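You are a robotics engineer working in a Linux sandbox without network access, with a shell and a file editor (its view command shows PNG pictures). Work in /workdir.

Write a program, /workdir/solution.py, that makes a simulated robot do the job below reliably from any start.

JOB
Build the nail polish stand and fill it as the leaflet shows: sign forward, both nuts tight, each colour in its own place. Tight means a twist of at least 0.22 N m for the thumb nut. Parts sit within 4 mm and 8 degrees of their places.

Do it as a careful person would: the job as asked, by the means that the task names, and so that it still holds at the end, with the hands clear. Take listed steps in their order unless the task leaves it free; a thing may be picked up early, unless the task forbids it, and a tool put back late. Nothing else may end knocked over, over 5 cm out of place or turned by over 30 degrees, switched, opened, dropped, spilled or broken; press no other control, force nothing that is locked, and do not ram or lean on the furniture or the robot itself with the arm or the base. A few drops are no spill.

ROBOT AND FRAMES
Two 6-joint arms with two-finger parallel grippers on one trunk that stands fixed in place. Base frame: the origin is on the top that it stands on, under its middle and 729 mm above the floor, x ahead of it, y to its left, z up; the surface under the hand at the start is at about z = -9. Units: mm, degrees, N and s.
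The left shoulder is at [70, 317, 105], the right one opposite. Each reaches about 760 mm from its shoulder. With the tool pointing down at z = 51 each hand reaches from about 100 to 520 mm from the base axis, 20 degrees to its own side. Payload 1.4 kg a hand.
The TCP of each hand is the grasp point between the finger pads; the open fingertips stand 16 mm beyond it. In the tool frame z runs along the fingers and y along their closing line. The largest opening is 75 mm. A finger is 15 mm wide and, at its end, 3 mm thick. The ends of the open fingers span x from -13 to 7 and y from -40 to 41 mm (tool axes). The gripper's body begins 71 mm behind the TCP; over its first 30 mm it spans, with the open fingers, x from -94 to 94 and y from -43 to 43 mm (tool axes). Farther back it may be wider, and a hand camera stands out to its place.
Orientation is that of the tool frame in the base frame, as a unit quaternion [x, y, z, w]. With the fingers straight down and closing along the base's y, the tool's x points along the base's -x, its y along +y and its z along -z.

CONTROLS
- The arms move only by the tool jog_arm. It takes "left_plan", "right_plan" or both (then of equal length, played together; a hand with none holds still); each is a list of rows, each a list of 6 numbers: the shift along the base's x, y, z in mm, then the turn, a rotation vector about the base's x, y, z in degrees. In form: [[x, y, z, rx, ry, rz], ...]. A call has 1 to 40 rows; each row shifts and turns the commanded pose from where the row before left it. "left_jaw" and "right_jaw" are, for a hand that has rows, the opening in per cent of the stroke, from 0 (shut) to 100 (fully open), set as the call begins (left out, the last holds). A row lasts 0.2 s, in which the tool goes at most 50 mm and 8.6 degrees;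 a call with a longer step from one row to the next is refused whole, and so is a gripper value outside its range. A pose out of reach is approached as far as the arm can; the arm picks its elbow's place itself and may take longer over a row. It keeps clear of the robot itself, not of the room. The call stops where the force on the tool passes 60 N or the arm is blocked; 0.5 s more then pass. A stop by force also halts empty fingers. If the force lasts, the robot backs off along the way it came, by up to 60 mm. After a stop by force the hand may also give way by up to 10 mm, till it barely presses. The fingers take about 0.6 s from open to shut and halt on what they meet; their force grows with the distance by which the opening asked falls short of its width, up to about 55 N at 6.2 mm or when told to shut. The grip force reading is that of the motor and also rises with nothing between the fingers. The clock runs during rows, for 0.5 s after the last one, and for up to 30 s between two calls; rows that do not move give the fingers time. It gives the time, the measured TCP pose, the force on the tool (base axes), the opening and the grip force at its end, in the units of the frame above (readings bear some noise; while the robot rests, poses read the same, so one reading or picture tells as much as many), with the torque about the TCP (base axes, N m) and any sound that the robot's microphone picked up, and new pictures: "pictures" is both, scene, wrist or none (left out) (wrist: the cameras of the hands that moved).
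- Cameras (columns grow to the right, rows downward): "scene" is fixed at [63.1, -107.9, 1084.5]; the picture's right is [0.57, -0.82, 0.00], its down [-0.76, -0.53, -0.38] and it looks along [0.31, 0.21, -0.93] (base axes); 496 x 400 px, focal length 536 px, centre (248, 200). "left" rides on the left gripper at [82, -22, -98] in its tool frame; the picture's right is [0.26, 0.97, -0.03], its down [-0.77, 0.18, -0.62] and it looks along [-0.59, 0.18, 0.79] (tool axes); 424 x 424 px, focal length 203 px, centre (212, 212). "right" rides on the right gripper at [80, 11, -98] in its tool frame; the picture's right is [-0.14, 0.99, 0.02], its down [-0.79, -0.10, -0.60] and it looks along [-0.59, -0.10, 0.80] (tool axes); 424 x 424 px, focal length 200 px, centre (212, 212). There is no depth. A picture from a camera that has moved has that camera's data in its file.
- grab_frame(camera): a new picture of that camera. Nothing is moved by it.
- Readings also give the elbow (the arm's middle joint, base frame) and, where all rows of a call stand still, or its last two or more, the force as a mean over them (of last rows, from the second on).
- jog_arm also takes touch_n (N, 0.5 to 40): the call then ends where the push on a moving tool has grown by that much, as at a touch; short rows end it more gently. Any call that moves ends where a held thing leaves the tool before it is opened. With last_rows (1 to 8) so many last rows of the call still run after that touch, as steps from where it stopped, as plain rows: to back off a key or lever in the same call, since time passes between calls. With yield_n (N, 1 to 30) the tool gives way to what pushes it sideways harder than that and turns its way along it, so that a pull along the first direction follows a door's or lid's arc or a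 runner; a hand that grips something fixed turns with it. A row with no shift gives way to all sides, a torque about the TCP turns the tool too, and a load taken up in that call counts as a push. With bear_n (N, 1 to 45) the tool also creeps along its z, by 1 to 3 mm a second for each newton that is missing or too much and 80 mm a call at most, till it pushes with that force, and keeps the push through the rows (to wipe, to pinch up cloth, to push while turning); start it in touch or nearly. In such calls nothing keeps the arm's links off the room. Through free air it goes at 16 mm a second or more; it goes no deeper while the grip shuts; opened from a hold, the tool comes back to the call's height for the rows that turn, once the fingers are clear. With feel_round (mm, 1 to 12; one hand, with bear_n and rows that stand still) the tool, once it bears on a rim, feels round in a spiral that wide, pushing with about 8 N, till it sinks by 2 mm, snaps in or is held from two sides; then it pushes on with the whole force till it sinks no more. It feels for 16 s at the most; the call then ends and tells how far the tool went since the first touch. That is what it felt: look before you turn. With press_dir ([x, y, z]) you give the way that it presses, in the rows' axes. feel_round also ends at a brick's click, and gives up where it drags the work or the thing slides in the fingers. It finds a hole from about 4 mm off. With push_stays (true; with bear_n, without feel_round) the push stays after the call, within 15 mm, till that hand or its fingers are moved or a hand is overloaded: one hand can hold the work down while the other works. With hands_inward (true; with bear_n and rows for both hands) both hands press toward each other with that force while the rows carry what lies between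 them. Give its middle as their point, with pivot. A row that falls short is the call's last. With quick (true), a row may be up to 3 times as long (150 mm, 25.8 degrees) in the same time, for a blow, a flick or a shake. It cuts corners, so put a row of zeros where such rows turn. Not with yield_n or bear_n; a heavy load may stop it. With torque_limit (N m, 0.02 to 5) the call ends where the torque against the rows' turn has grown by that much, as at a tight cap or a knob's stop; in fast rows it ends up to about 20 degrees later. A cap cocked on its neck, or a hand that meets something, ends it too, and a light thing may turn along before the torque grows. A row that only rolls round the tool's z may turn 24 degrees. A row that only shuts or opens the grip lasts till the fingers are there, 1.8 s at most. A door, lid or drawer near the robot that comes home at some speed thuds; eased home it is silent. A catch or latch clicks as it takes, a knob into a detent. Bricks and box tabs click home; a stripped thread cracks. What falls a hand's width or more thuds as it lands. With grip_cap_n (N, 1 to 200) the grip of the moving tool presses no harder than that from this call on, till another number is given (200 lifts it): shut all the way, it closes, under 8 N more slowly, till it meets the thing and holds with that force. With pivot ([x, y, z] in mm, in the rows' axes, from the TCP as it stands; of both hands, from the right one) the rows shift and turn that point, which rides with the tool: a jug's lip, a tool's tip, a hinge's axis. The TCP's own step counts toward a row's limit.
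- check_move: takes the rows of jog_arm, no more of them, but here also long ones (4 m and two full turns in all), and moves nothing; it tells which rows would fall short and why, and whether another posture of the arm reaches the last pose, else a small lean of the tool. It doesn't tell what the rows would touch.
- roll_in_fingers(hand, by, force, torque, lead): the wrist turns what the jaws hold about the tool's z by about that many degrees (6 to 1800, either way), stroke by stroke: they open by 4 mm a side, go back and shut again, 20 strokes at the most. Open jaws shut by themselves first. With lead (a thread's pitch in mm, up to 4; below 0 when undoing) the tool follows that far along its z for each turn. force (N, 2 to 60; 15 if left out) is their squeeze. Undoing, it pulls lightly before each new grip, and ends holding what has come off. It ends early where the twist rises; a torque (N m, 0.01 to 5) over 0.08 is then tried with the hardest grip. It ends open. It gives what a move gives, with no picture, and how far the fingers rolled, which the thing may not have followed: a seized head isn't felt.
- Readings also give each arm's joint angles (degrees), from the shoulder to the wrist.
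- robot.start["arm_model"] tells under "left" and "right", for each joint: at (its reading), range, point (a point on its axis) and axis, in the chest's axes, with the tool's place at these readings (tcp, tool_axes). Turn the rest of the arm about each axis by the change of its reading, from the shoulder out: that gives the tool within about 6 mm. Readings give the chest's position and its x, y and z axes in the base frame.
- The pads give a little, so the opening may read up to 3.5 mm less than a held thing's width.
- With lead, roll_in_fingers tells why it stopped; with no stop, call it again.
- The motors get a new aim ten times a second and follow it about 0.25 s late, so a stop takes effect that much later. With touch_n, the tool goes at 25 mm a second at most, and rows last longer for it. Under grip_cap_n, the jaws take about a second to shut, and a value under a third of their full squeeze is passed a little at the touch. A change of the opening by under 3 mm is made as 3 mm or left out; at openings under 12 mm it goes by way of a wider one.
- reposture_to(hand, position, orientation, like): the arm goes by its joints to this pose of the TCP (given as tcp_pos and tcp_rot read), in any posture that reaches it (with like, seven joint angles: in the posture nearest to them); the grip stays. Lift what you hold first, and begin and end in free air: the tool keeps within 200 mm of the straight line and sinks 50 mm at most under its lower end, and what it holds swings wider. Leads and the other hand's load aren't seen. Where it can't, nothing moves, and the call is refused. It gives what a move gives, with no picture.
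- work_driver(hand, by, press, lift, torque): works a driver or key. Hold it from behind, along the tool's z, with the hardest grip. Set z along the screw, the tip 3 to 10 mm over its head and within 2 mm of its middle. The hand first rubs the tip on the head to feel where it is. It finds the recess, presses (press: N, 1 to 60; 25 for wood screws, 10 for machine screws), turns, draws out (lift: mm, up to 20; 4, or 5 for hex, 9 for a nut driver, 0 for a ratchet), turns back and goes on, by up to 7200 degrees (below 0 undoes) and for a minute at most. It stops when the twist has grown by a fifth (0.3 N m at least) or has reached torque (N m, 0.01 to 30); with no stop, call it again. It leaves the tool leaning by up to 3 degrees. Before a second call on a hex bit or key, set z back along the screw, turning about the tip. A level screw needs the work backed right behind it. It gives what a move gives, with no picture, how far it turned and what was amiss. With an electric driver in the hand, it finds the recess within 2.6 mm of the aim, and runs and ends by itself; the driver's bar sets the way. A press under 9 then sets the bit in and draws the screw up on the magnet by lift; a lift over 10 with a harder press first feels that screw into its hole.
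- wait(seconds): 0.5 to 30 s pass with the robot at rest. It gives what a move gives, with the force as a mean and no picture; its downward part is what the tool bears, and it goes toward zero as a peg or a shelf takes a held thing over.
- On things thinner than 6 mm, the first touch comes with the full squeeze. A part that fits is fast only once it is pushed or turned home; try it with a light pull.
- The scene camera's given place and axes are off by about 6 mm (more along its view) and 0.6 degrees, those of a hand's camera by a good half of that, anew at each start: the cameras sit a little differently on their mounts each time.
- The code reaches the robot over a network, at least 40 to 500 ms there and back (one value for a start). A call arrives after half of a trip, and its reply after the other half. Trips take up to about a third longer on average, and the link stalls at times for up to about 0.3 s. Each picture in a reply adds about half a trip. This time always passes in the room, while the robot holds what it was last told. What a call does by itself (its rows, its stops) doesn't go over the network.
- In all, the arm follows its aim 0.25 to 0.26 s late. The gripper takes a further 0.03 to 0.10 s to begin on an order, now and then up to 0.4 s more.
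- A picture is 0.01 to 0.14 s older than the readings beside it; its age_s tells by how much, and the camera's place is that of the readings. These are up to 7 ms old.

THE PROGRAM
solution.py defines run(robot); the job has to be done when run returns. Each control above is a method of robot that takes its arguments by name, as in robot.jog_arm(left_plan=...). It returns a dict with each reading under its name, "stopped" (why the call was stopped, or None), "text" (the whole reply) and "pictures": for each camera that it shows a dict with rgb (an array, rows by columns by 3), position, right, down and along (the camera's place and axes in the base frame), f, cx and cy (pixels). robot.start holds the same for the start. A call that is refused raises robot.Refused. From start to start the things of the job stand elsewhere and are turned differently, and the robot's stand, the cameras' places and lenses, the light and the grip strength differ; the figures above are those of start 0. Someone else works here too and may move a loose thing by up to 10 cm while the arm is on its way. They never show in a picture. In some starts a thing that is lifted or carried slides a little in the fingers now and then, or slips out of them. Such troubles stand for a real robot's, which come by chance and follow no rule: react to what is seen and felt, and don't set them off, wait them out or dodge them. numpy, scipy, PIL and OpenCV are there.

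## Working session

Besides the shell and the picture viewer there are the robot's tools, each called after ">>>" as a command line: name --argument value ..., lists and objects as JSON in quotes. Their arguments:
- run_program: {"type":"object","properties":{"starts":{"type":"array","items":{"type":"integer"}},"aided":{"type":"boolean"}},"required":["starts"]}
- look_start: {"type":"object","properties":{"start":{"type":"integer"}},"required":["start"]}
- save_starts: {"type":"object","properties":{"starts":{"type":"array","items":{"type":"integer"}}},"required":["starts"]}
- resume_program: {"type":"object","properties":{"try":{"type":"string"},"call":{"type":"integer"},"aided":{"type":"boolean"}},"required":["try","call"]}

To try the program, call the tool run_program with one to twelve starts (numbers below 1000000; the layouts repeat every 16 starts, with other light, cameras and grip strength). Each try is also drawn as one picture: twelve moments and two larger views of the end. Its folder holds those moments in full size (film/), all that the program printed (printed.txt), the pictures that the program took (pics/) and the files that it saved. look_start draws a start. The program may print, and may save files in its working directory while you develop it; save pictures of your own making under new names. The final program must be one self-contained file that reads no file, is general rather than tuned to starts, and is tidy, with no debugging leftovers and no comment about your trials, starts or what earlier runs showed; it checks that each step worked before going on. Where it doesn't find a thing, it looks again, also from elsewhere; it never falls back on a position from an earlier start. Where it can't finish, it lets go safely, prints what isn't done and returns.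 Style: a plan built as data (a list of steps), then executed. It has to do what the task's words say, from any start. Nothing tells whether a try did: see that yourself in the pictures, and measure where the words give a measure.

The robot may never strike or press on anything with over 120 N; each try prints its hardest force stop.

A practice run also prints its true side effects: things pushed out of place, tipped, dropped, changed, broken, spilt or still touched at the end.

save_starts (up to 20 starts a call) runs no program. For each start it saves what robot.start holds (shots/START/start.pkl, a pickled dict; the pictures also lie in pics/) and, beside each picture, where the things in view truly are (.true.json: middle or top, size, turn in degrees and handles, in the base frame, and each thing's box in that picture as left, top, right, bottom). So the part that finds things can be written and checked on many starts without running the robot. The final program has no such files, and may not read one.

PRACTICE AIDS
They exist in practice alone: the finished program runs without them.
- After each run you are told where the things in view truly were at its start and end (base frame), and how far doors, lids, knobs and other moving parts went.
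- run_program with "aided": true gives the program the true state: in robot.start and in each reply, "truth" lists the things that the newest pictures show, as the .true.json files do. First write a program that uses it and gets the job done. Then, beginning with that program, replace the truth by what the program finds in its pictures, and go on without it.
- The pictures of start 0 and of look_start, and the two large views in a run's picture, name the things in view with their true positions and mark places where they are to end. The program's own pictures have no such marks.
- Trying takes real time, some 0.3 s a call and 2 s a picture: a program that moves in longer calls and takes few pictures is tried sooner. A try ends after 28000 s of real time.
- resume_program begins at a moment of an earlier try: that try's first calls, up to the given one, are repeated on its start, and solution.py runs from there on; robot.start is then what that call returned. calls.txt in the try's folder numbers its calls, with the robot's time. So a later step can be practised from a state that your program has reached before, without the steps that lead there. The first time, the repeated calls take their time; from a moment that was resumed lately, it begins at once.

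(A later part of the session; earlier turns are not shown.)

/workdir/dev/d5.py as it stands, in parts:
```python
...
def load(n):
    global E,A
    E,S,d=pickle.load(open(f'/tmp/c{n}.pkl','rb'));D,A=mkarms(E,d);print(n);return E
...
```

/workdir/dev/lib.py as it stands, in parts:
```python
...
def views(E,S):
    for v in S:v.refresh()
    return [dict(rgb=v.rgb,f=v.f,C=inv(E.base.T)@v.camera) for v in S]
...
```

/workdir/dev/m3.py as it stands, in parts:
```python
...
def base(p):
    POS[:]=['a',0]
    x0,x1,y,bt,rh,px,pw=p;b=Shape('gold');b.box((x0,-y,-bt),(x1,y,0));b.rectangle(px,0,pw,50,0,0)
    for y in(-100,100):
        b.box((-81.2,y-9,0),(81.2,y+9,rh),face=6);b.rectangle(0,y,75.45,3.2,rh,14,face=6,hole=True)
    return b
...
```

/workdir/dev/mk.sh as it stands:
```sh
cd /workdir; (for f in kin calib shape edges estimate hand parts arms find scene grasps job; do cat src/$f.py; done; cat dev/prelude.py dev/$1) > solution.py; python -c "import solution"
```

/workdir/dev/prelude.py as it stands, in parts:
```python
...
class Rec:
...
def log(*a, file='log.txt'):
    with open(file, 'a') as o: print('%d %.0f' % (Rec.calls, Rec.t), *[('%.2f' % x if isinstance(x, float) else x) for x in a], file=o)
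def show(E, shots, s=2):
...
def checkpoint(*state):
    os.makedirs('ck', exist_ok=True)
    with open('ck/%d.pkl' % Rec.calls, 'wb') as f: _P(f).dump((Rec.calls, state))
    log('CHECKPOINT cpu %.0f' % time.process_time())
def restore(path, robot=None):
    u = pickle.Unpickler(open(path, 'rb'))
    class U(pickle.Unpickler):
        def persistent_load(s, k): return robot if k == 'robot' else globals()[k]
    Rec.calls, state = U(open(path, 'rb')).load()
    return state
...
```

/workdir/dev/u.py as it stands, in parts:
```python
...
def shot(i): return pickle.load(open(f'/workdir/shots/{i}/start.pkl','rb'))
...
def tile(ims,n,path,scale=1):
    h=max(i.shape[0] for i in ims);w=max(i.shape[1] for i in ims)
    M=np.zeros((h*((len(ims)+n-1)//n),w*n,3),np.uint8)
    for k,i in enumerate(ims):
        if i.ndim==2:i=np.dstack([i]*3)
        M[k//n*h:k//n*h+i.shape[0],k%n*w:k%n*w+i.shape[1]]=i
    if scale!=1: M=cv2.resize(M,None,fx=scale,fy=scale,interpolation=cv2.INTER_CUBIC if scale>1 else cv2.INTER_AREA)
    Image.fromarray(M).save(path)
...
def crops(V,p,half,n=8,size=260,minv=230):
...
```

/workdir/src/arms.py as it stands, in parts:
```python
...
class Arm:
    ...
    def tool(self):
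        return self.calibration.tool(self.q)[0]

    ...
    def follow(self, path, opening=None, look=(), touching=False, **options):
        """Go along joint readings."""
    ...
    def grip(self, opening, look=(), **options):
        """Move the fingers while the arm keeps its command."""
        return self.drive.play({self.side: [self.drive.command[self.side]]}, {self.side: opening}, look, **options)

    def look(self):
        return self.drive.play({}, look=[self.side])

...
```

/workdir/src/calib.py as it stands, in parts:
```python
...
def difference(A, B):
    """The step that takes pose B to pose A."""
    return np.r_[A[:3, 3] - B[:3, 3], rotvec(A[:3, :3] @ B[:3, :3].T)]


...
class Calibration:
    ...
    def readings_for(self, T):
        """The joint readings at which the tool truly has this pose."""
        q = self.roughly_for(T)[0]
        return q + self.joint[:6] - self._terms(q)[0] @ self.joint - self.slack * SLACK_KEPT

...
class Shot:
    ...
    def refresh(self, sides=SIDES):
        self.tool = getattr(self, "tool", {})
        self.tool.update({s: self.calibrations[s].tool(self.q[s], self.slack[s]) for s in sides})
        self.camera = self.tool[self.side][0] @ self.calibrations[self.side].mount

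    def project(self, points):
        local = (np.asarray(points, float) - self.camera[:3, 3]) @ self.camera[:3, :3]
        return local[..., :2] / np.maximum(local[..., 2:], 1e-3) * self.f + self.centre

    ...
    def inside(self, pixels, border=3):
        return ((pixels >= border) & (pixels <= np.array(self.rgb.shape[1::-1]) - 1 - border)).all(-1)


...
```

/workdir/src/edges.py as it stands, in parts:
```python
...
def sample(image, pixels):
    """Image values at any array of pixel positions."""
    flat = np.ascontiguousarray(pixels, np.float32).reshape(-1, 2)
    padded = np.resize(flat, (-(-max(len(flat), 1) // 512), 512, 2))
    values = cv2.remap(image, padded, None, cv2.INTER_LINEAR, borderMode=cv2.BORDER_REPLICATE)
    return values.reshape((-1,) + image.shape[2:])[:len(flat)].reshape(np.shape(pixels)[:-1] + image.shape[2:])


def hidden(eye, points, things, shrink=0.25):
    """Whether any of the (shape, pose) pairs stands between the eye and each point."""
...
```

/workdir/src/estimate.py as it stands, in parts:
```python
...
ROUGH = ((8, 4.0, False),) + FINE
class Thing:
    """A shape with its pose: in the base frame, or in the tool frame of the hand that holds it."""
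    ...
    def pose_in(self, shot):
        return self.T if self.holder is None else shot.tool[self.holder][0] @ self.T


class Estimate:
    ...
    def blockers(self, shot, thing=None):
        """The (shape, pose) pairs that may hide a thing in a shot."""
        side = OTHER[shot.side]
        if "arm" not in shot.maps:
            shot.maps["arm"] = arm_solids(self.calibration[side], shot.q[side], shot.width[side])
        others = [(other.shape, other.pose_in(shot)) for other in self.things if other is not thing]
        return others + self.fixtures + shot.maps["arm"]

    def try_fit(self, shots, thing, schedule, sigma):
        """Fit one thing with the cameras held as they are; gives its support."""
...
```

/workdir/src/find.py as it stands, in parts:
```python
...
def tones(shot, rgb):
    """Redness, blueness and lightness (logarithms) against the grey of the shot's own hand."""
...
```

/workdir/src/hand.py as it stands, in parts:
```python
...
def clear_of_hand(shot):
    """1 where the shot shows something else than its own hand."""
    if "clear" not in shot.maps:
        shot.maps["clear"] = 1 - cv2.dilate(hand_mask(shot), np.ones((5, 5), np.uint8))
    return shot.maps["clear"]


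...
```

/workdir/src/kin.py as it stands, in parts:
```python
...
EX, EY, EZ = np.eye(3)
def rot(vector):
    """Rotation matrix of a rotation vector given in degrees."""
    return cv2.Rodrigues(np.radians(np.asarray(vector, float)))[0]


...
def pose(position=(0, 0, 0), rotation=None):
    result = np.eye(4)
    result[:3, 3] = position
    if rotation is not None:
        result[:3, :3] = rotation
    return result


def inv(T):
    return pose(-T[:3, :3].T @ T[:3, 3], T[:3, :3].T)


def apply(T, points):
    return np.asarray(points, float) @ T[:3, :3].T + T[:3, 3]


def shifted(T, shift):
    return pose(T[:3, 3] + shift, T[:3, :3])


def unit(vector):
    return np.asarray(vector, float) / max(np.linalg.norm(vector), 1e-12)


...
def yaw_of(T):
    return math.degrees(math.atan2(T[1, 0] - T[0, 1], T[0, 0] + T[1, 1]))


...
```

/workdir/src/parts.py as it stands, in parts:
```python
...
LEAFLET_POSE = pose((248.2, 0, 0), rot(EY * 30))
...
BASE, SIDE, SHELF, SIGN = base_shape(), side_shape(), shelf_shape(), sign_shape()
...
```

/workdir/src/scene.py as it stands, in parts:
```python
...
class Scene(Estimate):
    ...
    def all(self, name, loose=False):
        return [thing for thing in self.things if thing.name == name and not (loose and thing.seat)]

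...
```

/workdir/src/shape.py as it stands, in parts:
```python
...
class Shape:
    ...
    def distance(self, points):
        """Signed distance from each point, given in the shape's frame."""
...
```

View /workdir/v/a.png

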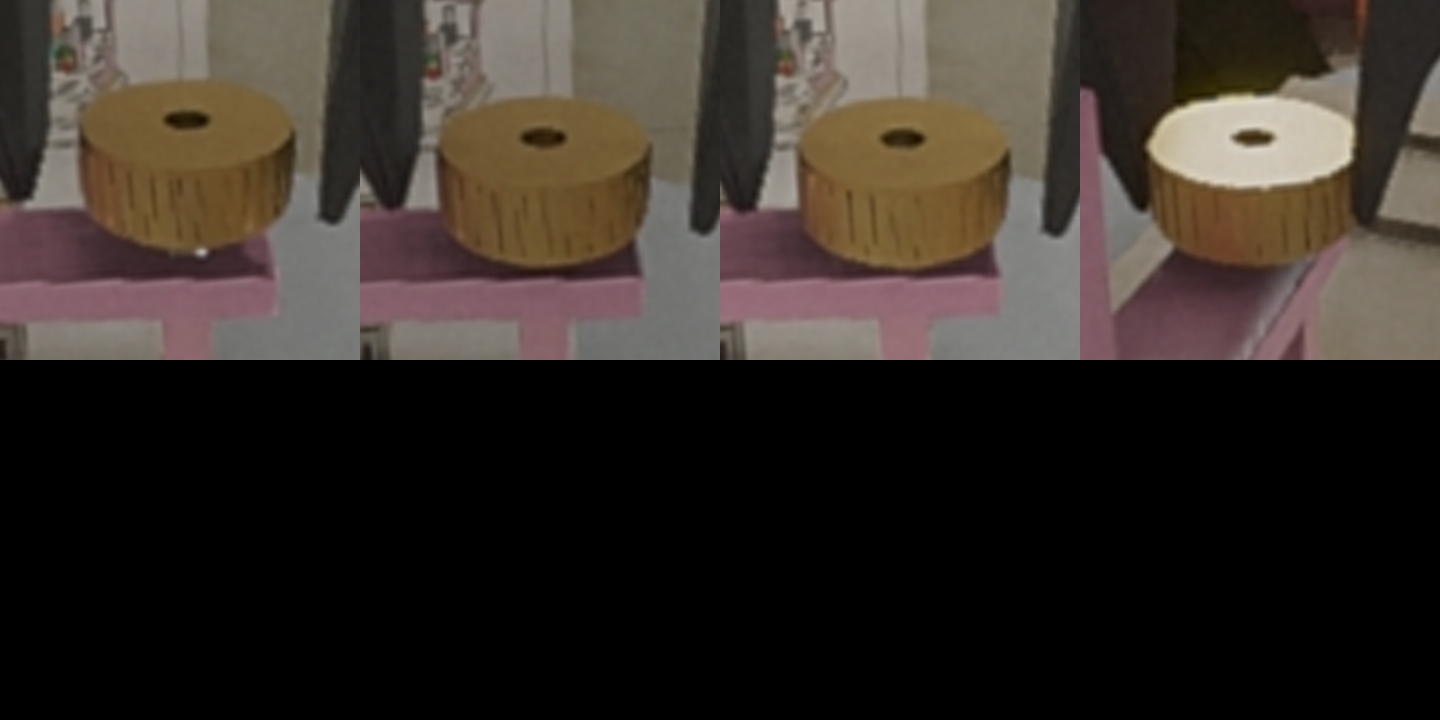

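```bash
cd /workdir
cat > dev/e2.py <<'E'
def run(robot):
  try:
    w,thing,hop=restore('/workdir/runs/025_start99/ck/224.pkl',Rec(robot));D=w.drive;E=w.scene;a=hop.arm
    seat=shifted(hop.goal,hop.goal[:3,:3]@(-.5,-.2,0));G=hop.grip.T
    def at(yaw,z):return seat@pose((0,0,z),rot(EZ*yaw))@G
    def state(tag):
        T=inv(hop.goal)@a.tool@inv(G);lag=D.command[a.side]-a.q
        log(tag,T[:3,3],'yaw %.1f'%yaw_of(T),'lag',lag,'tq',np.array(D.reply[a.side+'_torque']),D.reply[a.side+'_force'],a.width);return yaw_of(T),T[2,3]
    def arc(y0,y1,z0,z1,first,**k):
        n=int(abs(y1-y0)/1.5)+1
        return a.follow([a.calibration.readings_for(at(y0+(y1-y0)*t,z0+(z1-z0)*t)) for t in [0]*first+list(np.linspace(0,1,n+1))+[1]*4],**k)
    z=.5;a.grip(0,grip_cap_n=200);state('shut');y=-10;B=Thing('b',BASE,E.base.T.copy());sh=min(E.all('shelf'),key=lambda t:t.seat[0]);T0=sh.T.copy()
    for k in range(20):
        shots=arc(y,y-4,z,z,0,touching=True,look=['right']);y-=4;state('turned %d'%y)
        s=E.try_fit(shots,sh,ROUGH,(8,8,.3,.2,.2,5));d=difference(sh.T,T0);log('   shelf',d,s)
        checkpoint(w,thing,hop)
        if abs(d[5])>3:break
  except Exception: log(traceback.format_exc());show(E,a.look());checkpoint(w,thing,hop)
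E
sh dev/mk.sh e2.py
```

```text
(no output)
```

>>> resume_program --try "025_start99" --call 224

```text
start 99: the program ran to its end; ended at 714 s after 16 calls; force stops 0; side effects: ps nut0 is still touched; picture: runs/026_start99/film.png
truly, at the start (base frame, mm): stepped side middle [397.0, 107.0, 84.0], turned 2.0 degrees; stepped side middle [456.0, 115.0, 84.0], turned 4.0 degrees; polish shelf middle [285.0, -308.0, 18.0], turned 88.0 degrees; polish shelf middle [354.0, -331.0, 18.0], turned -97.0 degrees; polish shelf middle [433.0, -319.0, 18.0], turned 92.0 degrees; header sign middle [496.0, -296.0, 33.0], turned 100.0 degrees; display polish bottle middle [421.0, 449.0, 37.0], turned 19.0 degrees; display polish bottle middle [387.0, 262.0, 37.0], turned 64.0 degrees; display polish bottle middle [262.0, 391.0, 37.0], turned 27.0 degrees; display polish bottle middle [405.0, 353.0, 37.0], turned 90.0 degrees; display polish bottle middle [454.0, 294.0, 37.0], turned 118.0 degrees; display polish bottle middle [180.0, 295.0, 37.0], turned 128.0 degrees; display polish bottle middle [340.0, 421.0, 37.0], turned 58.0 degrees; display polish bottle middle [317.0, 376.0, 37.0], turned 2.0 degrees; display polish bottle middle [266.0, 284.0, 37.0], turned -1.0 degrees; display polish bottle middle [460.0, 380.0, 37.0], turned 24.0 degrees
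truly, at the end (base frame, mm): stepped side middle [291.0, 227.0, 101.0], turned -95.0 degrees; stepped side middle [274.0, 28.0, 101.0], turned -95.0 degrees; polish shelf middle [229.0, 132.0, 51.0], turned -95.0 degrees; polish shelf middle [273.0, 128.0, 76.0], turned 85.0 degrees; polish shelf middle [317.0, 124.0, 100.0], turned -95.0 degrees; header sign middle [351.0, 121.0, 185.0], turned 85.0 degrees; display polish bottle middle [421.0, 449.0, 37.0], turned 19.0 degrees; display polish bottle middle [387.0, 262.0, 37.0], turned 64.0 degrees; display polish bottle middle [262.0, 391.0, 37.0], turned 27.0 degrees; display polish bottle middle [405.0, 353.0, 37.0], turned 90.0 degrees; display polish bottle middle [454.0, 294.0, 37.0], turned 118.0 degrees; display polish bottle middle [180.0, 295.0, 37.0], turned 128.0 degrees; display polish bottle middle [340.0, 421.0, 37.0], turned 58.0 degrees; display polish bottle middle [317.0, 376.0, 37.0], turned 2.0 degrees; display polish bottle middle [266.0, 284.0, 37.0], turned -1.0 degrees; display polish bottle middle [460.0, 380.0, 37.0], turned 24.0 degrees
```

```bash
cd /workdir; grep -v "CHECK" runs/026_start99/log.txt | cut -c1-170; grep -A20 "^#227" runs/026_start99/replies.txt | grep -v right
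```

```text
225 674 shut [-0.55 -0.64 -0.49] yaw -9.8 lag [ 0.31  0.15 -0.91  0.87 -0.25 -0.25] tq [-0.08 -0.1   0.02] [-2.1, 0.9, -0.9] 23.70
226 677 turned -14 [ 0.29  0.77 -0.31] yaw -12.5 lag [ 0.62 -0.82 -0.14  0.07 -1.62 -2.42] tq [-0.01 -0.07  0.24] [0.5, -2.3, 1.8] 23.70
226 677    shelf [-0.3   0.21 -0.   -0.01  0.01 -0.3 ] [77.41 84.46]
227 680 turned -18 [ 0.64  0.62 -0.28] yaw -16.2 lag [ 0.61 -0.79 -0.19  0.17 -1.73 -2.72] tq [-0.03 -0.14  0.3 ] [1.0, -2.7, 0.5] 23.70
227 680    shelf [-0.29  0.48 -0.01 -0.03  0.01 -0.26] [77.8  84.67]
228 682 turned -22 [ 0.9  0.4 -0.3] yaw -19.8 lag [ 0.62 -0.72 -0.33  0.37 -1.87 -3.04] tq [-0.07 -0.08  0.33] [0.2, -2.1, 1.1] 23.50
228 682    shelf [-0.05  0.57 -0.01 -0.05  0.02 -0.26] [73.37 80.2 ]
229 685 turned -26 [ 0.57  0.67 -0.42] yaw -23.5 lag [ 0.6  -0.8  -0.18  0.15 -1.88 -3.31] tq [-0.05 -0.08  0.4 ] [-1.3, -0.8, 0.6] 23.40
229 685    shelf [ 0.03  0.49 -0.01 -0.06  0.03 -0.29] [74.16 80.19]
230 687 turned -30 [-0.08  0.45 -0.31] yaw -28.2 lag [ 0.67 -0.89 -0.   -0.01 -1.71 -2.71] tq [-0.04 -0.05  0.32] [0.7, -1.8, 2.0] 23.10
230 687    shelf [ 0.06  0.36 -0.01 -0.06  0.04 -0.27] [73.47 80.22]
231 690 turned -34 [-0.83  1.26 -0.2 ] yaw -32.7 lag [ 0.64 -0.57 -0.42  0.18 -1.54 -2.21] tq [-0.05  0.03  0.22] [0.4, -2.8, 1.8] 22.50
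231 690    shelf [ 0.19  0.13  0.01 -0.04  0.06 -0.26] [74.01 80.27]
232 693 turned -38 [-0.89  1.35 -0.3 ] yaw -35.7 lag [ 0.59 -0.32 -0.67  0.37 -1.69 -3.21] tq [-0.02  0.01  0.39] [0.4, -2.1, 1.9] 22.40
232 693    shelf [ 0.18  0.15  0.02 -0.03  0.07 -0.2 ] [72.43 80.26]
233 695 turned -42 [-0.68  1.31 -0.3 ] yaw -39.1 lag [ 0.61  0.07 -0.78  0.19 -1.92 -3.71] tq [0.   0.17 0.42] [-0.6, -0.3, 0.8] 22.40
233 695    shelf [ 0.21  0.06  0.02 -0.04  0.08 -0.27] [71.05 80.29]
234 698 turned -46 [-0.85  1.1  -0.48] yaw -42.8 lag [ 0.66  0.33 -1.17  0.16 -2.04 -4.06] tq [-0.02  0.15  0.45] [0.8, -0.6, 0.8] 22.40
234 698    shelf [ 0.21  0.12  0.02 -0.04  0.08 -0.24] [70.74 80.26]
235 700 turned -50 [-0.98  1.15 -0.54] yaw -46.8 lag [ 0.64  0.4  -1.3   0.42 -2.   -4.11] tq [-0.05  0.15  0.49] [-1.1, 1.1, 0.0] 22.40
235 700    shelf [ 0.28  0.13  0.03 -0.04  0.1  -0.21] [73.01 80.24]
236 703 turned -54 [-0.53  1.59 -0.43] yaw -50.6 lag [ 0.49  0.47 -1.39  1.09 -1.86 -4.14] tq [-0.06 -0.03  0.54] [-1.5, 0.5, 0.4] 22.40
236 703    shelf [ 0.23  0.18  0.04 -0.03  0.11 -0.28] [73.5  80.25]
237 706 turned -58 [-1.    1.31 -0.38] yaw -54.4 lag [ 0.6   0.69 -1.7   1.41 -2.02 -4.51] tq [0.06 0.18 0.58] [-1.0, -0.5, 1.3] 22.40
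237 706    shelf [ 0.68  1.23  0.06  0.01  0.12 -0.84] [74.23 77.74]
238 708 turned -62 [-1.17  1.65 -0.4 ] yaw -58.1 lag [ 0.6   0.69 -1.69  1.37 -2.11 -4.74] tq [0.13 0.24 0.55] [-0.8, 0.8, -0.3] 22.40
238 708    shelf [ 0.65  1.32  0.07  0.03  0.13 -0.97] [71.78 77.78]
239 711 turned -66 [-3.27  1.64 -0.45] yaw -62.6 lag [ 0.52  0.77 -1.79  1.18 -1.4  -4.46] tq [-0.1  -0.05  0.6 ] [-4.3, 0.6, -0.2] 22.40
239 711    shelf [-0.18  7.4   0.11  0.12  0.14 -3.  ] [71.75 81.19]
240 714 turned -70 [-4.67  1.88 -0.63] yaw -67.8 lag [ 0.58  0.89 -1.98  1.05 -0.98 -3.35] tq [-0.1  -0.11  0.36] [-3.5, 0.9, -0.9] 22.40
240 714    shelf [ 5.47 14.87  0.12  0.11  0.14 -6.87] [65.19 71.76]
time_s: 679.6
left_tcp_pos: [344.6, 22.5, 192.4]
left_tcp_rot: [0.11, 0.968, -0.033, 0.224]
left_force: [1.0, -2.7, 0.5]
left_mean force: [0.92, -2.22, 0.95]
left_torque: [-0.03, -0.14, 0.3]
left_width: 23.7
left_finger_force: 55.5
left_joint angles: [46.7, 17.0, 0.0, 70.1, 70.1, 103.4, 31.1]
left_elbow: [127.1, 228.9, 357.1]
left joints allow a turn about the tool's z of: [150.0, -90.0]
```

```bash
cd /workdir
ls /tmp/c*.pkl | head -20; cat dev/d1.py; cat dev/u.py | head -60; sed -n 1,123p src/shape.py
```

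```text
/tmp/c100.pkl
/tmp/c101.pkl
/tmp/c102.pkl
/tmp/c103.pkl
/tmp/c104.pkl
/tmp/c105.pkl
/tmp/c106.pkl
/tmp/c107.pkl
/tmp/c108.pkl
/tmp/c109.pkl
/tmp/c110.pkl
/tmp/c111.pkl
/tmp/c96.pkl
/tmp/c97.pkl
/tmp/c98.pkl
/tmp/c99.pkl
from lib import *
for n in map(int,sys.argv[1:]):
    L=slog(n);E=Scene(L[0]);A,_=mkarms(E,L[0]);S=[];t0=time.process_time()
    for d in L[1:]:
        A._note(d)
        if d.get('pictures'):S+=[Shot(d,s,E.calibration) for s in SIDES]
    E.calibrate(S)
    ok=[E.find(S,k,*a) for k,a in(('side',()),('sign',()),('shelf',()),('nut',(((-112,-370),(218,-110)),)),('bottle',(((-112,60),(218,330)),)))]
    print(n,ok,len(E.things),'t %.1f'%(time.process_time()-t0),flush=True)
    for v in S:v.maps={}
    pickle.dump((E,S,L[-1]),open(f'/tmp/c{n}.pkl','wb'))
import pickle,json,numpy as np,cv2
from PIL import Image
np.set_printoptions(precision=2,suppress=True,linewidth=160)
def shot(i): return pickle.load(open(f'/workdir/shots/{i}/start.pkl','rb'))
def ray(p,u,v): 
    d=np.array(p['along'])+np.array(p['right'])*(u-p['cx'])/p['f']+np.array(p['down'])*(v-p['cy'])/p['f']; return np.array(p['position']),d
def hit(p,u,v,z):
    o,d=ray(p,u,v); return o+d*(z-o[2])/d[2]
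def tile(ims,n,path,scale=1):
    h=max(i.shape[0] for i in ims);w=max(i.shape[1] for i in ims)
    M=np.zeros((h*((len(ims)+n-1)//n),w*n,3),np.uint8)
    for k,i in enumerate(ims):
        if i.ndim==2:i=np.dstack([i]*3)
        M[k//n*h:k//n*h+i.shape[0],k%n*w:k%n*w+i.shape[1]]=i
    if scale!=1: M=cv2.resize(M,None,fx=scale,fy=scale,interpolation=cv2.INTER_CUBIC if scale>1 else cv2.INTER_AREA)
    Image.fromarray(M).save(path)
def proj(v,P):
    L=(P-v['C'][:3,3])@v['C'][:3,:3];return L[...,:2]/np.maximum(L[...,2:],1e-3)*v['f']+211.5
def ortho(V,o,a,b,ra,rb,s=5,n=1,skip=0,grid=10,both=False):
    o,a,b=map(np.array,(o,a,b));A,B=np.meshgrid(np.arange(ra[0],ra[1],1/s),np.arange(rb[1],rb[0],-1/s));P=o+A[...,None]*a+B[...,None]*b
    nn=np.cross(a,b);sc=[]
    for v in V:
        p=P[::20,::20];uv=proj(v,p);d=v['C'][:3,3]-p;r=np.linalg.norm(d,axis=-1);c=d@nn/r
        if both:c=abs(c)
        sc.append((((uv>0)&(uv<[424,215])).all(-1)).mean()**3*np.mean(c/r**2))
    ims=[cv2.remap(V[i]['rgb'],proj(V[i],P).astype(np.float32),None,cv2.INTER_CUBIC) for i in np.argsort(sc)[::-1][skip:skip+n]]
    im=np.median(ims,0).astype(np.uint8)
    for x in range(int(np.ceil(ra[0]/grid))*grid,ra[1],grid):
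        c=int((x-ra[0])*s);im[::6,c]=(0,255,255);cv2.putText(im,str(x),(c+1,10),0,.35,(0,0,255))
    for y in range(int(np.ceil(rb[0]/grid+.01))*grid,rb[1],grid):
        c=int((rb[1]-y)*s);im[c,::6]=(0,255,255);cv2.putText(im,str(y),(0,c-1),0,.35,(0,0,255))
    return im
def crops(V,p,half,n=8,size=260,minv=230):
    p=np.array(p,float);c=[]
    for v in V:
        uv=proj(v,p);d=np.linalg.norm(v['C'][:3,3]-p)
        if (uv>15).all() and uv[0]<409 and uv[1]<minv:c.append((d/v['f'],v))
    c.sort(key=lambda a:a[0]);ims=[]
    for _,v in c[:n]:
        z=p-v['C'][:3,3];z/=np.linalg.norm(z);a=np.cross(z,[0,0,1]);a/=np.linalg.norm(a);b=np.cross(a,z)
        g=np.linspace(-half,half,size);A,B=np.meshgrid(g,-g);im=cv2.remap(v['rgb'],proj(v,p+A[...,None]*a+B[...,None]*b).astype(np.float32),None,cv2.INTER_CUBIC)
        for t in range(-int(half//5)*5,int(half),5):
            k=int((t+half)/2/half*(size-1));im[-6:,k]=(0,255,255);im[k,:6]=(0,255,255)
        cv2.putText(im,'el%d'%np.degrees(np.arcsin(-z[2])),(8,12),0,.4,(0,0,255));ims.append(im)
    return ims
import glob
def slog(n): return pickle.load(open(glob.glob(f'/workdir/runs/0[01][09]_start{n}/log.pkl')[0],'rb'))


# ---------------------------------------------------------------- shapes

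class Shape:
    """A rigid thing: solids for collisions and hiding, and edges to be found in pictures.

    An edge sample holds its point, its tangent, the normals and widths of the two faces
    that meet there, and the length of edge that it stands for.
    """

    def __init__(self, colour):
        self.colour = colour
        self.solids = np.zeros((0, 7))
        self.edges = np.zeros((0, 15))
        self.flanks = np.zeros((0, 5))

    def solid(self, low, high, is_round=False):
        low, high = np.array(low, float), np.array(high, float)
        self.solids = np.vstack([self.solids, np.r_[(low + high) / 2, np.abs(high - low) / 2, is_round]])
        low, high = (self.solids[:, :3] - self.solids[:, 3:6]).min(0), (self.solids[:, :3] + self.solids[:, 3:6]).max(0)
        self.centre, self.half, self.radius = (low + high) / 2, (high - low) / 2, np.linalg.norm(high - low) / 2
        return self

    def line(self, a, b, first, second, widths=(50, 50), step=2.5):
        a, b = np.array(a, float), np.array(b, float)
        length = np.linalg.norm(b - a)
        count = max(1, int((length - 1) / (step if length < 60 else 1.6 * step)))
        along = (np.arange(count) + 1) / (count + 1)
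        rest = np.r_[unit(b - a), first, second, widths, length / (count + 1)]
        self.edges = np.vstack([self.edges, np.c_[a + along[:, None] * (b - a), np.tile(rest, (count, 1))]])

    def outline(self, corners, normal, depth, face=50, hole=False, step=2.5):
        """The rim of a flat face, its corners counterclockwise about normal."""
        corners = np.array(corners, float)
        for a, b in zip(corners, np.roll(corners, -1, 0)):
            wall = unit(cross(b - a, normal)) * (-1 if hole else 1)
            self.line(a, b, normal, wall if depth else normal, (face, depth or face), step)

    def rectangle(self, x, y, half_x, half_y, z, depth, **options):
        signs = ((-1, -1), (1, -1), (1, 1), (-1, 1))
        self.outline([(x + i * half_x, y + j * half_y, z) for i, j in signs], EZ, depth, **options)

    def prism(self, corners, normal, depth, face=50, step=2.5):
        """All edges of a flat face drawn out backwards by depth."""
        corners = np.array(corners, float)
        self.outline(corners, normal, depth, face, step=step)
        self.outline(corners[::-1] - depth * normal, -normal, depth, face, step=step)
        for a, b, c in zip(np.roll(corners, 1, 0), corners, np.roll(corners, -1, 0)):
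            if cross(b - a, c - b) @ normal > 0:
                self.line(b, b - depth * normal, unit(cross(b - a, normal)), unit(cross(c - b, normal)),
                          (np.linalg.norm(b - a), np.linalg.norm(c - b)), step)

    def box(self, low, high, face=None, step=2.5):
        (x0, y0, z0), (x1, y1, z1) = low, high
        self.prism([(x0, y0, z1), (x1, y0, z1), (x1, y1, z1), (x0, y1, z1)], EZ, z1 - z0,
                   face or min(x1 - x0, y1 - y0), step)
        return self.solid(low, high)

    def taper(self, x, low, high):
        """The four rising edges of a block between two cuts (half x, half y, z)."""
        slope = np.subtract(low, high)[:2] / (high[2] - low[2])
        for i, j in itertools.product((-1, 1), repeat=2):
            self.line(*((x + i * a, j * b, z) for a, b, z in (low, high)), unit((i, 0, slope[0])), unit((0, j, slope[1])),
                      (2 * low[1], 2 * low[0]))

    def ring(self, centre, radius, normal, depth, hole=False):
        count = int(max(12, radius * 2.4))
        for angle in np.arange(count) * 2 * math.pi / count:
            out = np.array([math.cos(angle), math.sin(angle), 0])
            self.edges = np.vstack([self.edges, np.r_[centre + radius * out, cross(EZ, out), normal,
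                                                      -out if hole else out, 2 * radius, depth, 6.3 * radius / count]])

    def flank(self, x, y, low, high):
        """The outline of an upright round wall between two (radius, z) pairs."""
        count = max(2, int((high[1] - low[1]) / 2))
        for t in (np.arange(count) + 0.5) / count:
            radius, z = np.array(low) * (1 - t) + np.array(high) * t
            self.flanks = np.vstack([self.flanks, (x, y, z, radius, (high[1] - low[1]) / count)])

    def post(self, x, y, radius, z0, z1):
        return self.solid((x - radius, y - radius, z0), (x + radius, y + radius, z1), True)

    def balls(self):
        """Balls (x, y, z, radius) that stand for the shape."""
        return np.vstack([self.edges[::2, :4] * (1, 1, 1, 0), self.flanks[::2, :4] * (1, 1, 1, 0.5)])

    def edges_from(self, eye):
        """All edge samples for an eye given in the shape's frame."""
        rows = [self.edges]
        toward = (eye - self.flanks[:, :3]) * (1, 1, 0)
        distance = np.maximum(np.linalg.norm(toward, axis=1, keepdims=True), 1e-6)
        toward, radius = toward / distance, self.flanks[:, 3:4]
        near = np.minimum(radius / distance, 1)
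        for way in (-1, 1):
            out = near * toward + way * np.sqrt(1 - near ** 2) * cross(EZ, toward)
            ones = np.ones_like(radius)
            rows.append(np.hstack([self.flanks[:, :3] + radius * out, ones * EZ, out + toward / 2, out - toward / 2,
                                   ones * (50, 50), self.flanks[:, 4:]])[near[:, 0] < 0.7])
        return np.vstack(rows)

    def hides(self, eye, points, shrink=0.25):
        """Whether a solid lies between the eye and each point, all in the shape's frame."""
        start = (eye - self.solids[:, :3])[:, None]
        half = self.solids[:, None, 3:6] - shrink
        ray = (points - eye + 1e-9)[None]
        near, far = -start / ray - half / np.abs(ray), -start / ray + half / np.abs(ray)
        for k in np.flatnonzero(self.solids[:, 6]):
            square = (ray[0, :, :2] ** 2).sum(1)
            middle = -(ray[0, :, :2] @ start[k, 0, :2]) / square
            room = middle ** 2 - (start[k, 0, :2] @ start[k, 0, :2] - half[k, 0, 0] ** 2) / square
            room = np.sign(room) * np.sqrt(np.abs(room))
            near[k, :, :2], far[k, :, :2] = (middle - room)[:, None], (middle + room)[:, None]
        return (np.maximum(near.max(2), 0) < np.minimum(far.min(2), 1)).any(0)

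    def distance(self, points):
        """Signed distance from each point, given in the shape's frame."""
        offset = np.abs(points[None] - self.solids[:, None, :3])
        for k in np.flatnonzero(self.solids[:, 6]):
            offset[k, :, 0], offset[k, :, 1] = np.hypot(offset[k, :, 0], offset[k, :, 1]), -99
        offset -= self.solids[:, None, 3:6]
        outside = np.maximum(offset, 0)
        return (np.sqrt(np.einsum("kni,kni->kn", outside, outside)) + np.minimum(offset.max(2), 0)).min(0)
```

```bash
cd /workdir/dev; cat > l1.py <<'E'
from lib import *
rows=[]
for n in range(96,112):
    E,S,_=pickle.load(open(f'/tmp/c{n}.pkl','rb'));V=views(E,S);ims=[]
    for b in E.all('bottle'):
        p=(inv(E.base.T)@b.T)[:3,3]+(0,0,34);c=crops(V,p,36,1,100)
        if c:ims.append(c[0][:,20:80])
    ims.sort(key=lambda i:cv2.cvtColor(np.uint8([[i[65:75,25:35].mean((0,1))]]),cv2.COLOR_RGB2HSV)[0,0,0])
    rows.append(np.hstack(ims))
tile(rows,2,'/workdir/v/a.png',1.2)
E
python l1.py
```

```text
(no output)
```

View /workdir/v/a.png

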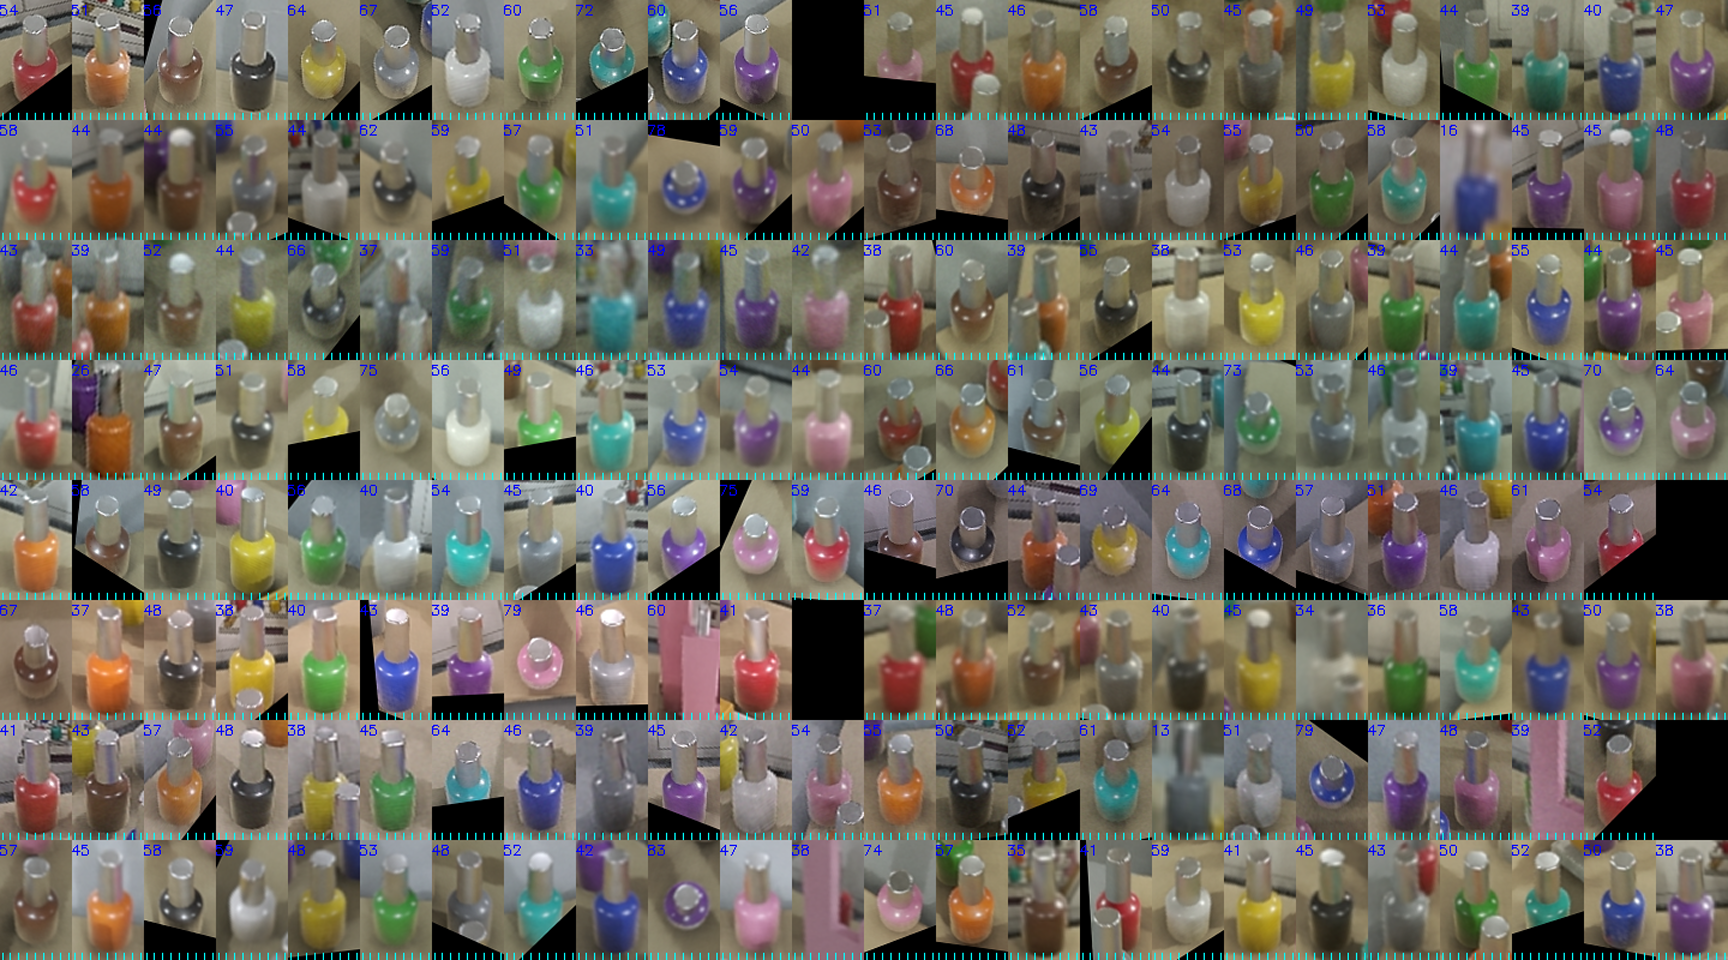

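```bash
cd /workdir/dev; cat > l2.py <<'E'
from lib import *
rows=[]
for n in range(96,112):
    E,S,_=pickle.load(open(f'/tmp/c{n}.pkl','rb'));L=E.base.T@LEAFLET_POSE
    P=apply(L,[(-.5,18-17*k,v) for k in range(4) for v in (32,15.5,-1)]);sc=[]
    for v in S:
        v.refresh();px=v.project(P);d=v.camera[:3,3]-P.mean(0)
        ok=v.inside(px)*sample(clear_of_hand(v),px)*~hidden(v.camera[:3,3],P,E.blockers(v))
        sc.append(ok.mean()**2*v.f*(-d@L[:3,0])/(d@d))
    v=S[np.argmax(sc)];U,W=np.meshgrid(np.arange(-45,60,.3),np.arange(60,-25,-.3))
    im=cv2.remap(v.rgb,v.project(apply(L,np.stack([0*U,-U,W],-1))).astype(np.float32),None,cv2.INTER_CUBIC)
    for k in range(4):
        for w in (32,15.5,-1):cv2.circle(im,(int((-18+17*k+45)/.3),int((60-w)/.3)),2,(0,255,255),-1)
    rows.append(im)
tile(rows,4,'/workdir/v/a.png')
E
python l2.py
```

```text
(no output)
```

View /workdir/v/a.png

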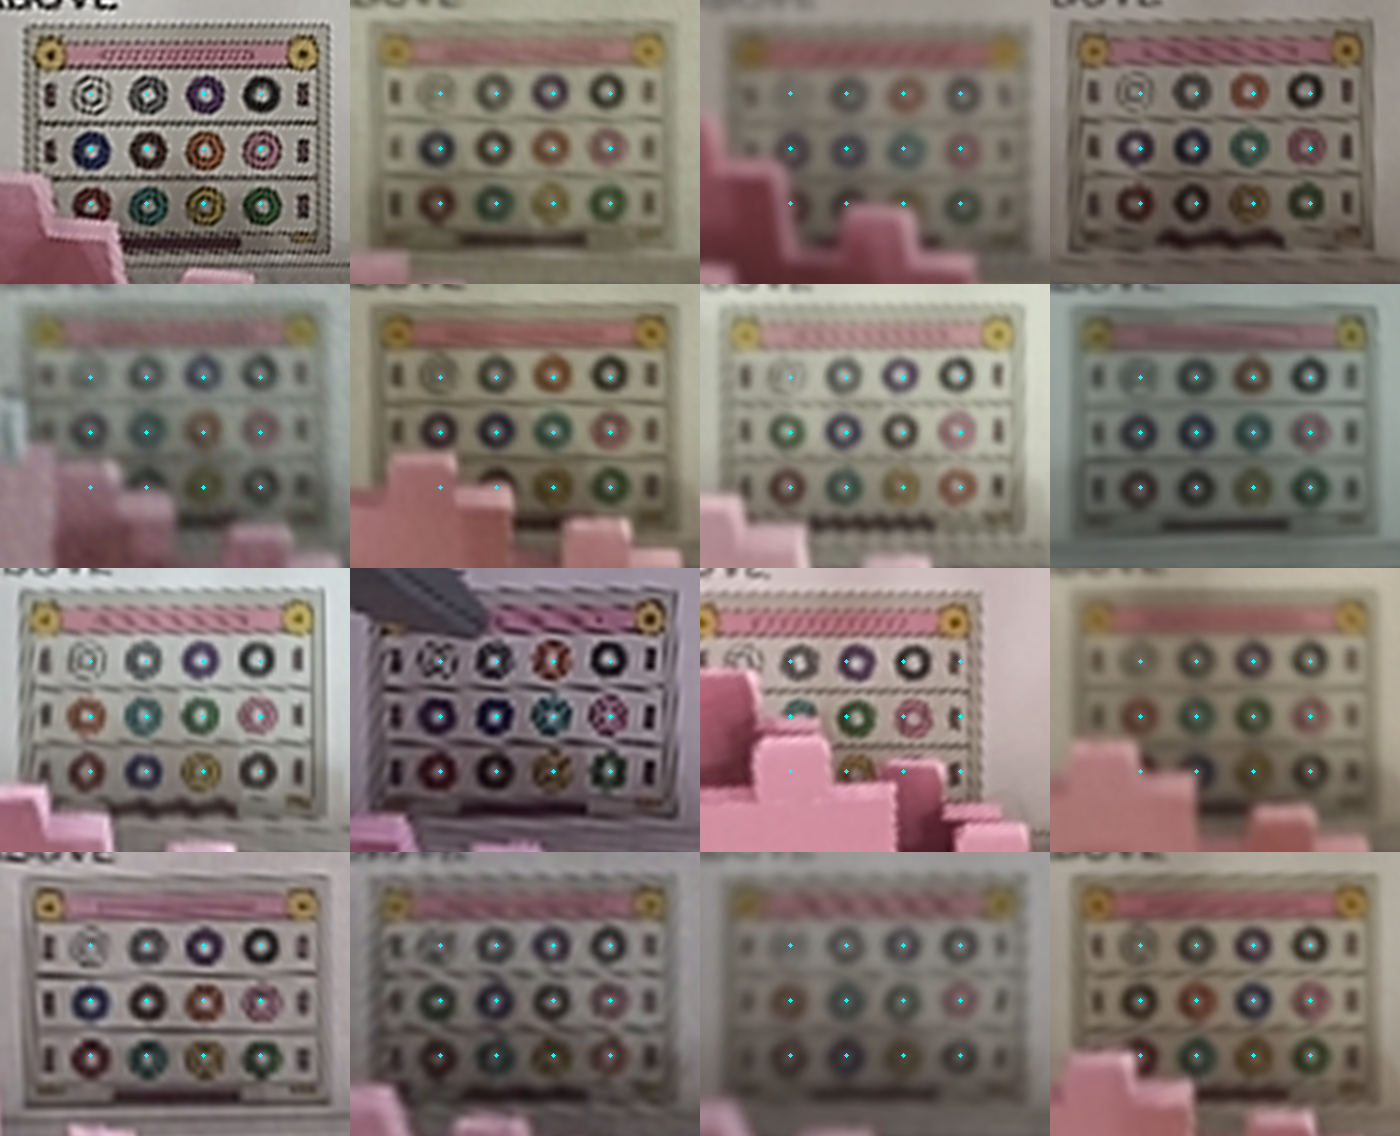

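```bash
cd /workdir/dev; sed -n 1,27p ../src/edges.py; sed -n 113,143p ../src/calib.py; cat > l3.py <<'E'
from lib import *
def body_tone(E,shot,b):
    T=b.pose_in(shot);eye=shot.camera[:3,3];toward=unit(apply(inv(T),eye)*(1,1,0))
    P=apply(T,[rot(EZ*a)@toward*14+EZ*z for a in(-40,-20,0,20,40) for z in(17,21,25,29)])
    px=shot.project(P);ok=(shot.inside(px)*sample(clear_of_hand(shot),px)>0)&~hidden(eye,P,E.blockers(shot,b),-2)
    d=np.linalg.norm(eye-P[0])
    if ok.sum()<6:return np.zeros(4)
    t=tones(shot,np.median(sample(shot.rgb,px[ok]),0))
    return np.r_[t,1]*ok.sum()*(T[:3,:3]@toward@unit(eye-P[0])*shot.f/d)**2
out=[]
for n in range(96,112):
    E,S,_=pickle.load(open(f'/tmp/c{n}.pkl','rb'))
    for v in S:v.refresh()
    X=np.array([sum(body_tone(E,v,b) for v in S) for b in E.all('bottle')]);out.append(X[:,:3]/X[:,3:])
pickle.dump(out,open('/tmp/tones.pkl','wb'))
pal=out[8].copy()
for it in range(5):
    A=[[] for _ in range(12)]
    for X in out:
        i,j=optimize.linear_sum_assignment(spatial.distance.cdist(X,pal,'sqeuclidean'))
        for a,b in zip(i,j):A[b].append(X[a])
    pal=np.array([np.median(a,0) for a in A])
for p,a in zip(pal,A):print(p,np.std(a,0),np.abs(a-p).max(0),len(a))
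print(np.sort(spatial.distance.pdist(pal))[:8])
E
python l3.py
```

```text
# ---------------------------------------------------------------- edges in pictures

def sample(image, pixels):
    """Image values at any array of pixel positions."""
    flat = np.ascontiguousarray(pixels, np.float32).reshape(-1, 2)
    padded = np.resize(flat, (-(-max(len(flat), 1) // 512), 512, 2))
    values = cv2.remap(image, padded, None, cv2.INTER_LINEAR, borderMode=cv2.BORDER_REPLICATE)
    return values.reshape((-1,) + image.shape[2:])[:len(flat)].reshape(np.shape(pixels)[:-1] + image.shape[2:])


def hidden(eye, points, things, shrink=0.25):
    """Whether any of the (shape, pose) pairs stands between the eye and each point."""
    result = np.zeros(len(points), bool)
    ray = points - eye
    square = (ray ** 2).sum(1)
    for shape, T in things:
        toward = apply(T, shape.centre) - eye
        along = np.clip(ray @ toward / square, 0, 1)
        close = ~result & (((along[:, None] * ray - toward) ** 2).sum(1) < (shape.radius - shrink) ** 2)
        if close.any():
            back = inv(T)
            result[close] = shape.hides(apply(back, eye), apply(back, points[close]), shrink)
    return result


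class Shot:
    """A hand camera's picture with the readings of both arms."""

    def __init__(self, reply, side, calibrations):
        picture = reply["pictures"][side]
        self.side, self.calibrations = side, calibrations
        self.rgb = np.ascontiguousarray(picture["rgb"], np.uint8)
        self.f = float(picture["f"])
        self.centre = np.array([picture["cx"], picture["cy"]]) - 0.5
        self.q = {s: read_joints(reply, s) for s in SIDES}
        self.width = {s: reply[s + "_width"] for s in SIDES}
        self.slack = {s: calibrations[s].slack for s in SIDES}
        self.maps = {}
        self.refresh()

    def refresh(self, sides=SIDES):
        self.tool = getattr(self, "tool", {})
        self.tool.update({s: self.calibrations[s].tool(self.q[s], self.slack[s]) for s in sides})
        self.camera = self.tool[self.side][0] @ self.calibrations[self.side].mount

    def project(self, points):
        local = (np.asarray(points, float) - self.camera[:3, 3]) @ self.camera[:3, :3]
        return local[..., :2] / np.maximum(local[..., 2:], 1e-3) * self.f + self.centre

    def rays(self, pixels):
        flat = (np.asarray(pixels, float) - self.centre) / self.f
        return np.concatenate([flat, np.ones_like(flat[..., :1])], -1) @ self.camera[:3, :3].T

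    def inside(self, pixels, border=3):
        return ((pixels >= border) & (pixels <= np.array(self.rgb.shape[1::-1]) - 1 - border)).all(-1)

[ 0.53 -0.71  0.81] [0.05 0.11 0.09] [0.11 0.34 0.23] 16
[ 0.   -0.02  0.37] [0.01 0.01 0.11] [0.04 0.03 0.22] 16
[-0.12  0.62  0.64] [0.04 0.06 0.09] [0.07 0.17 0.21] 16
[0.37 0.52 0.45] [0.05 0.09 0.12] [0.11 0.19 0.24] 16
[ 0.86 -0.06  0.67] [0.1  0.11 0.13] [0.24 0.28 0.24] 16
[-0.47 -0.67  0.52] [0.07 0.07 0.12] [0.12 0.14 0.25] 15
[ 0.06 -0.16 -0.11] [0.02 0.02 0.1 ] [0.04 0.05 0.2 ] 16
[ 0.12 -1.04  0.84] [0.03 0.15 0.08] [0.06 0.3  0.2 ] 16
[ 0.01 -0.03  0.84] [0.02 0.02 0.1 ] [0.05 0.06 0.23] 16
[-0.78 -0.05  0.65] [0.11 0.04 0.11] [0.21 0.1  0.29] 15
[0.37 0.15 0.85] [0.04 0.03 0.1 ] [0.07 0.07 0.31] 16
[ 0.26 -0.29  0.32] [0.04 0.04 0.08] [0.13 0.1  0.24] 15
[0.37 0.41 0.47 0.49 0.5  0.53 0.54 0.55]
```

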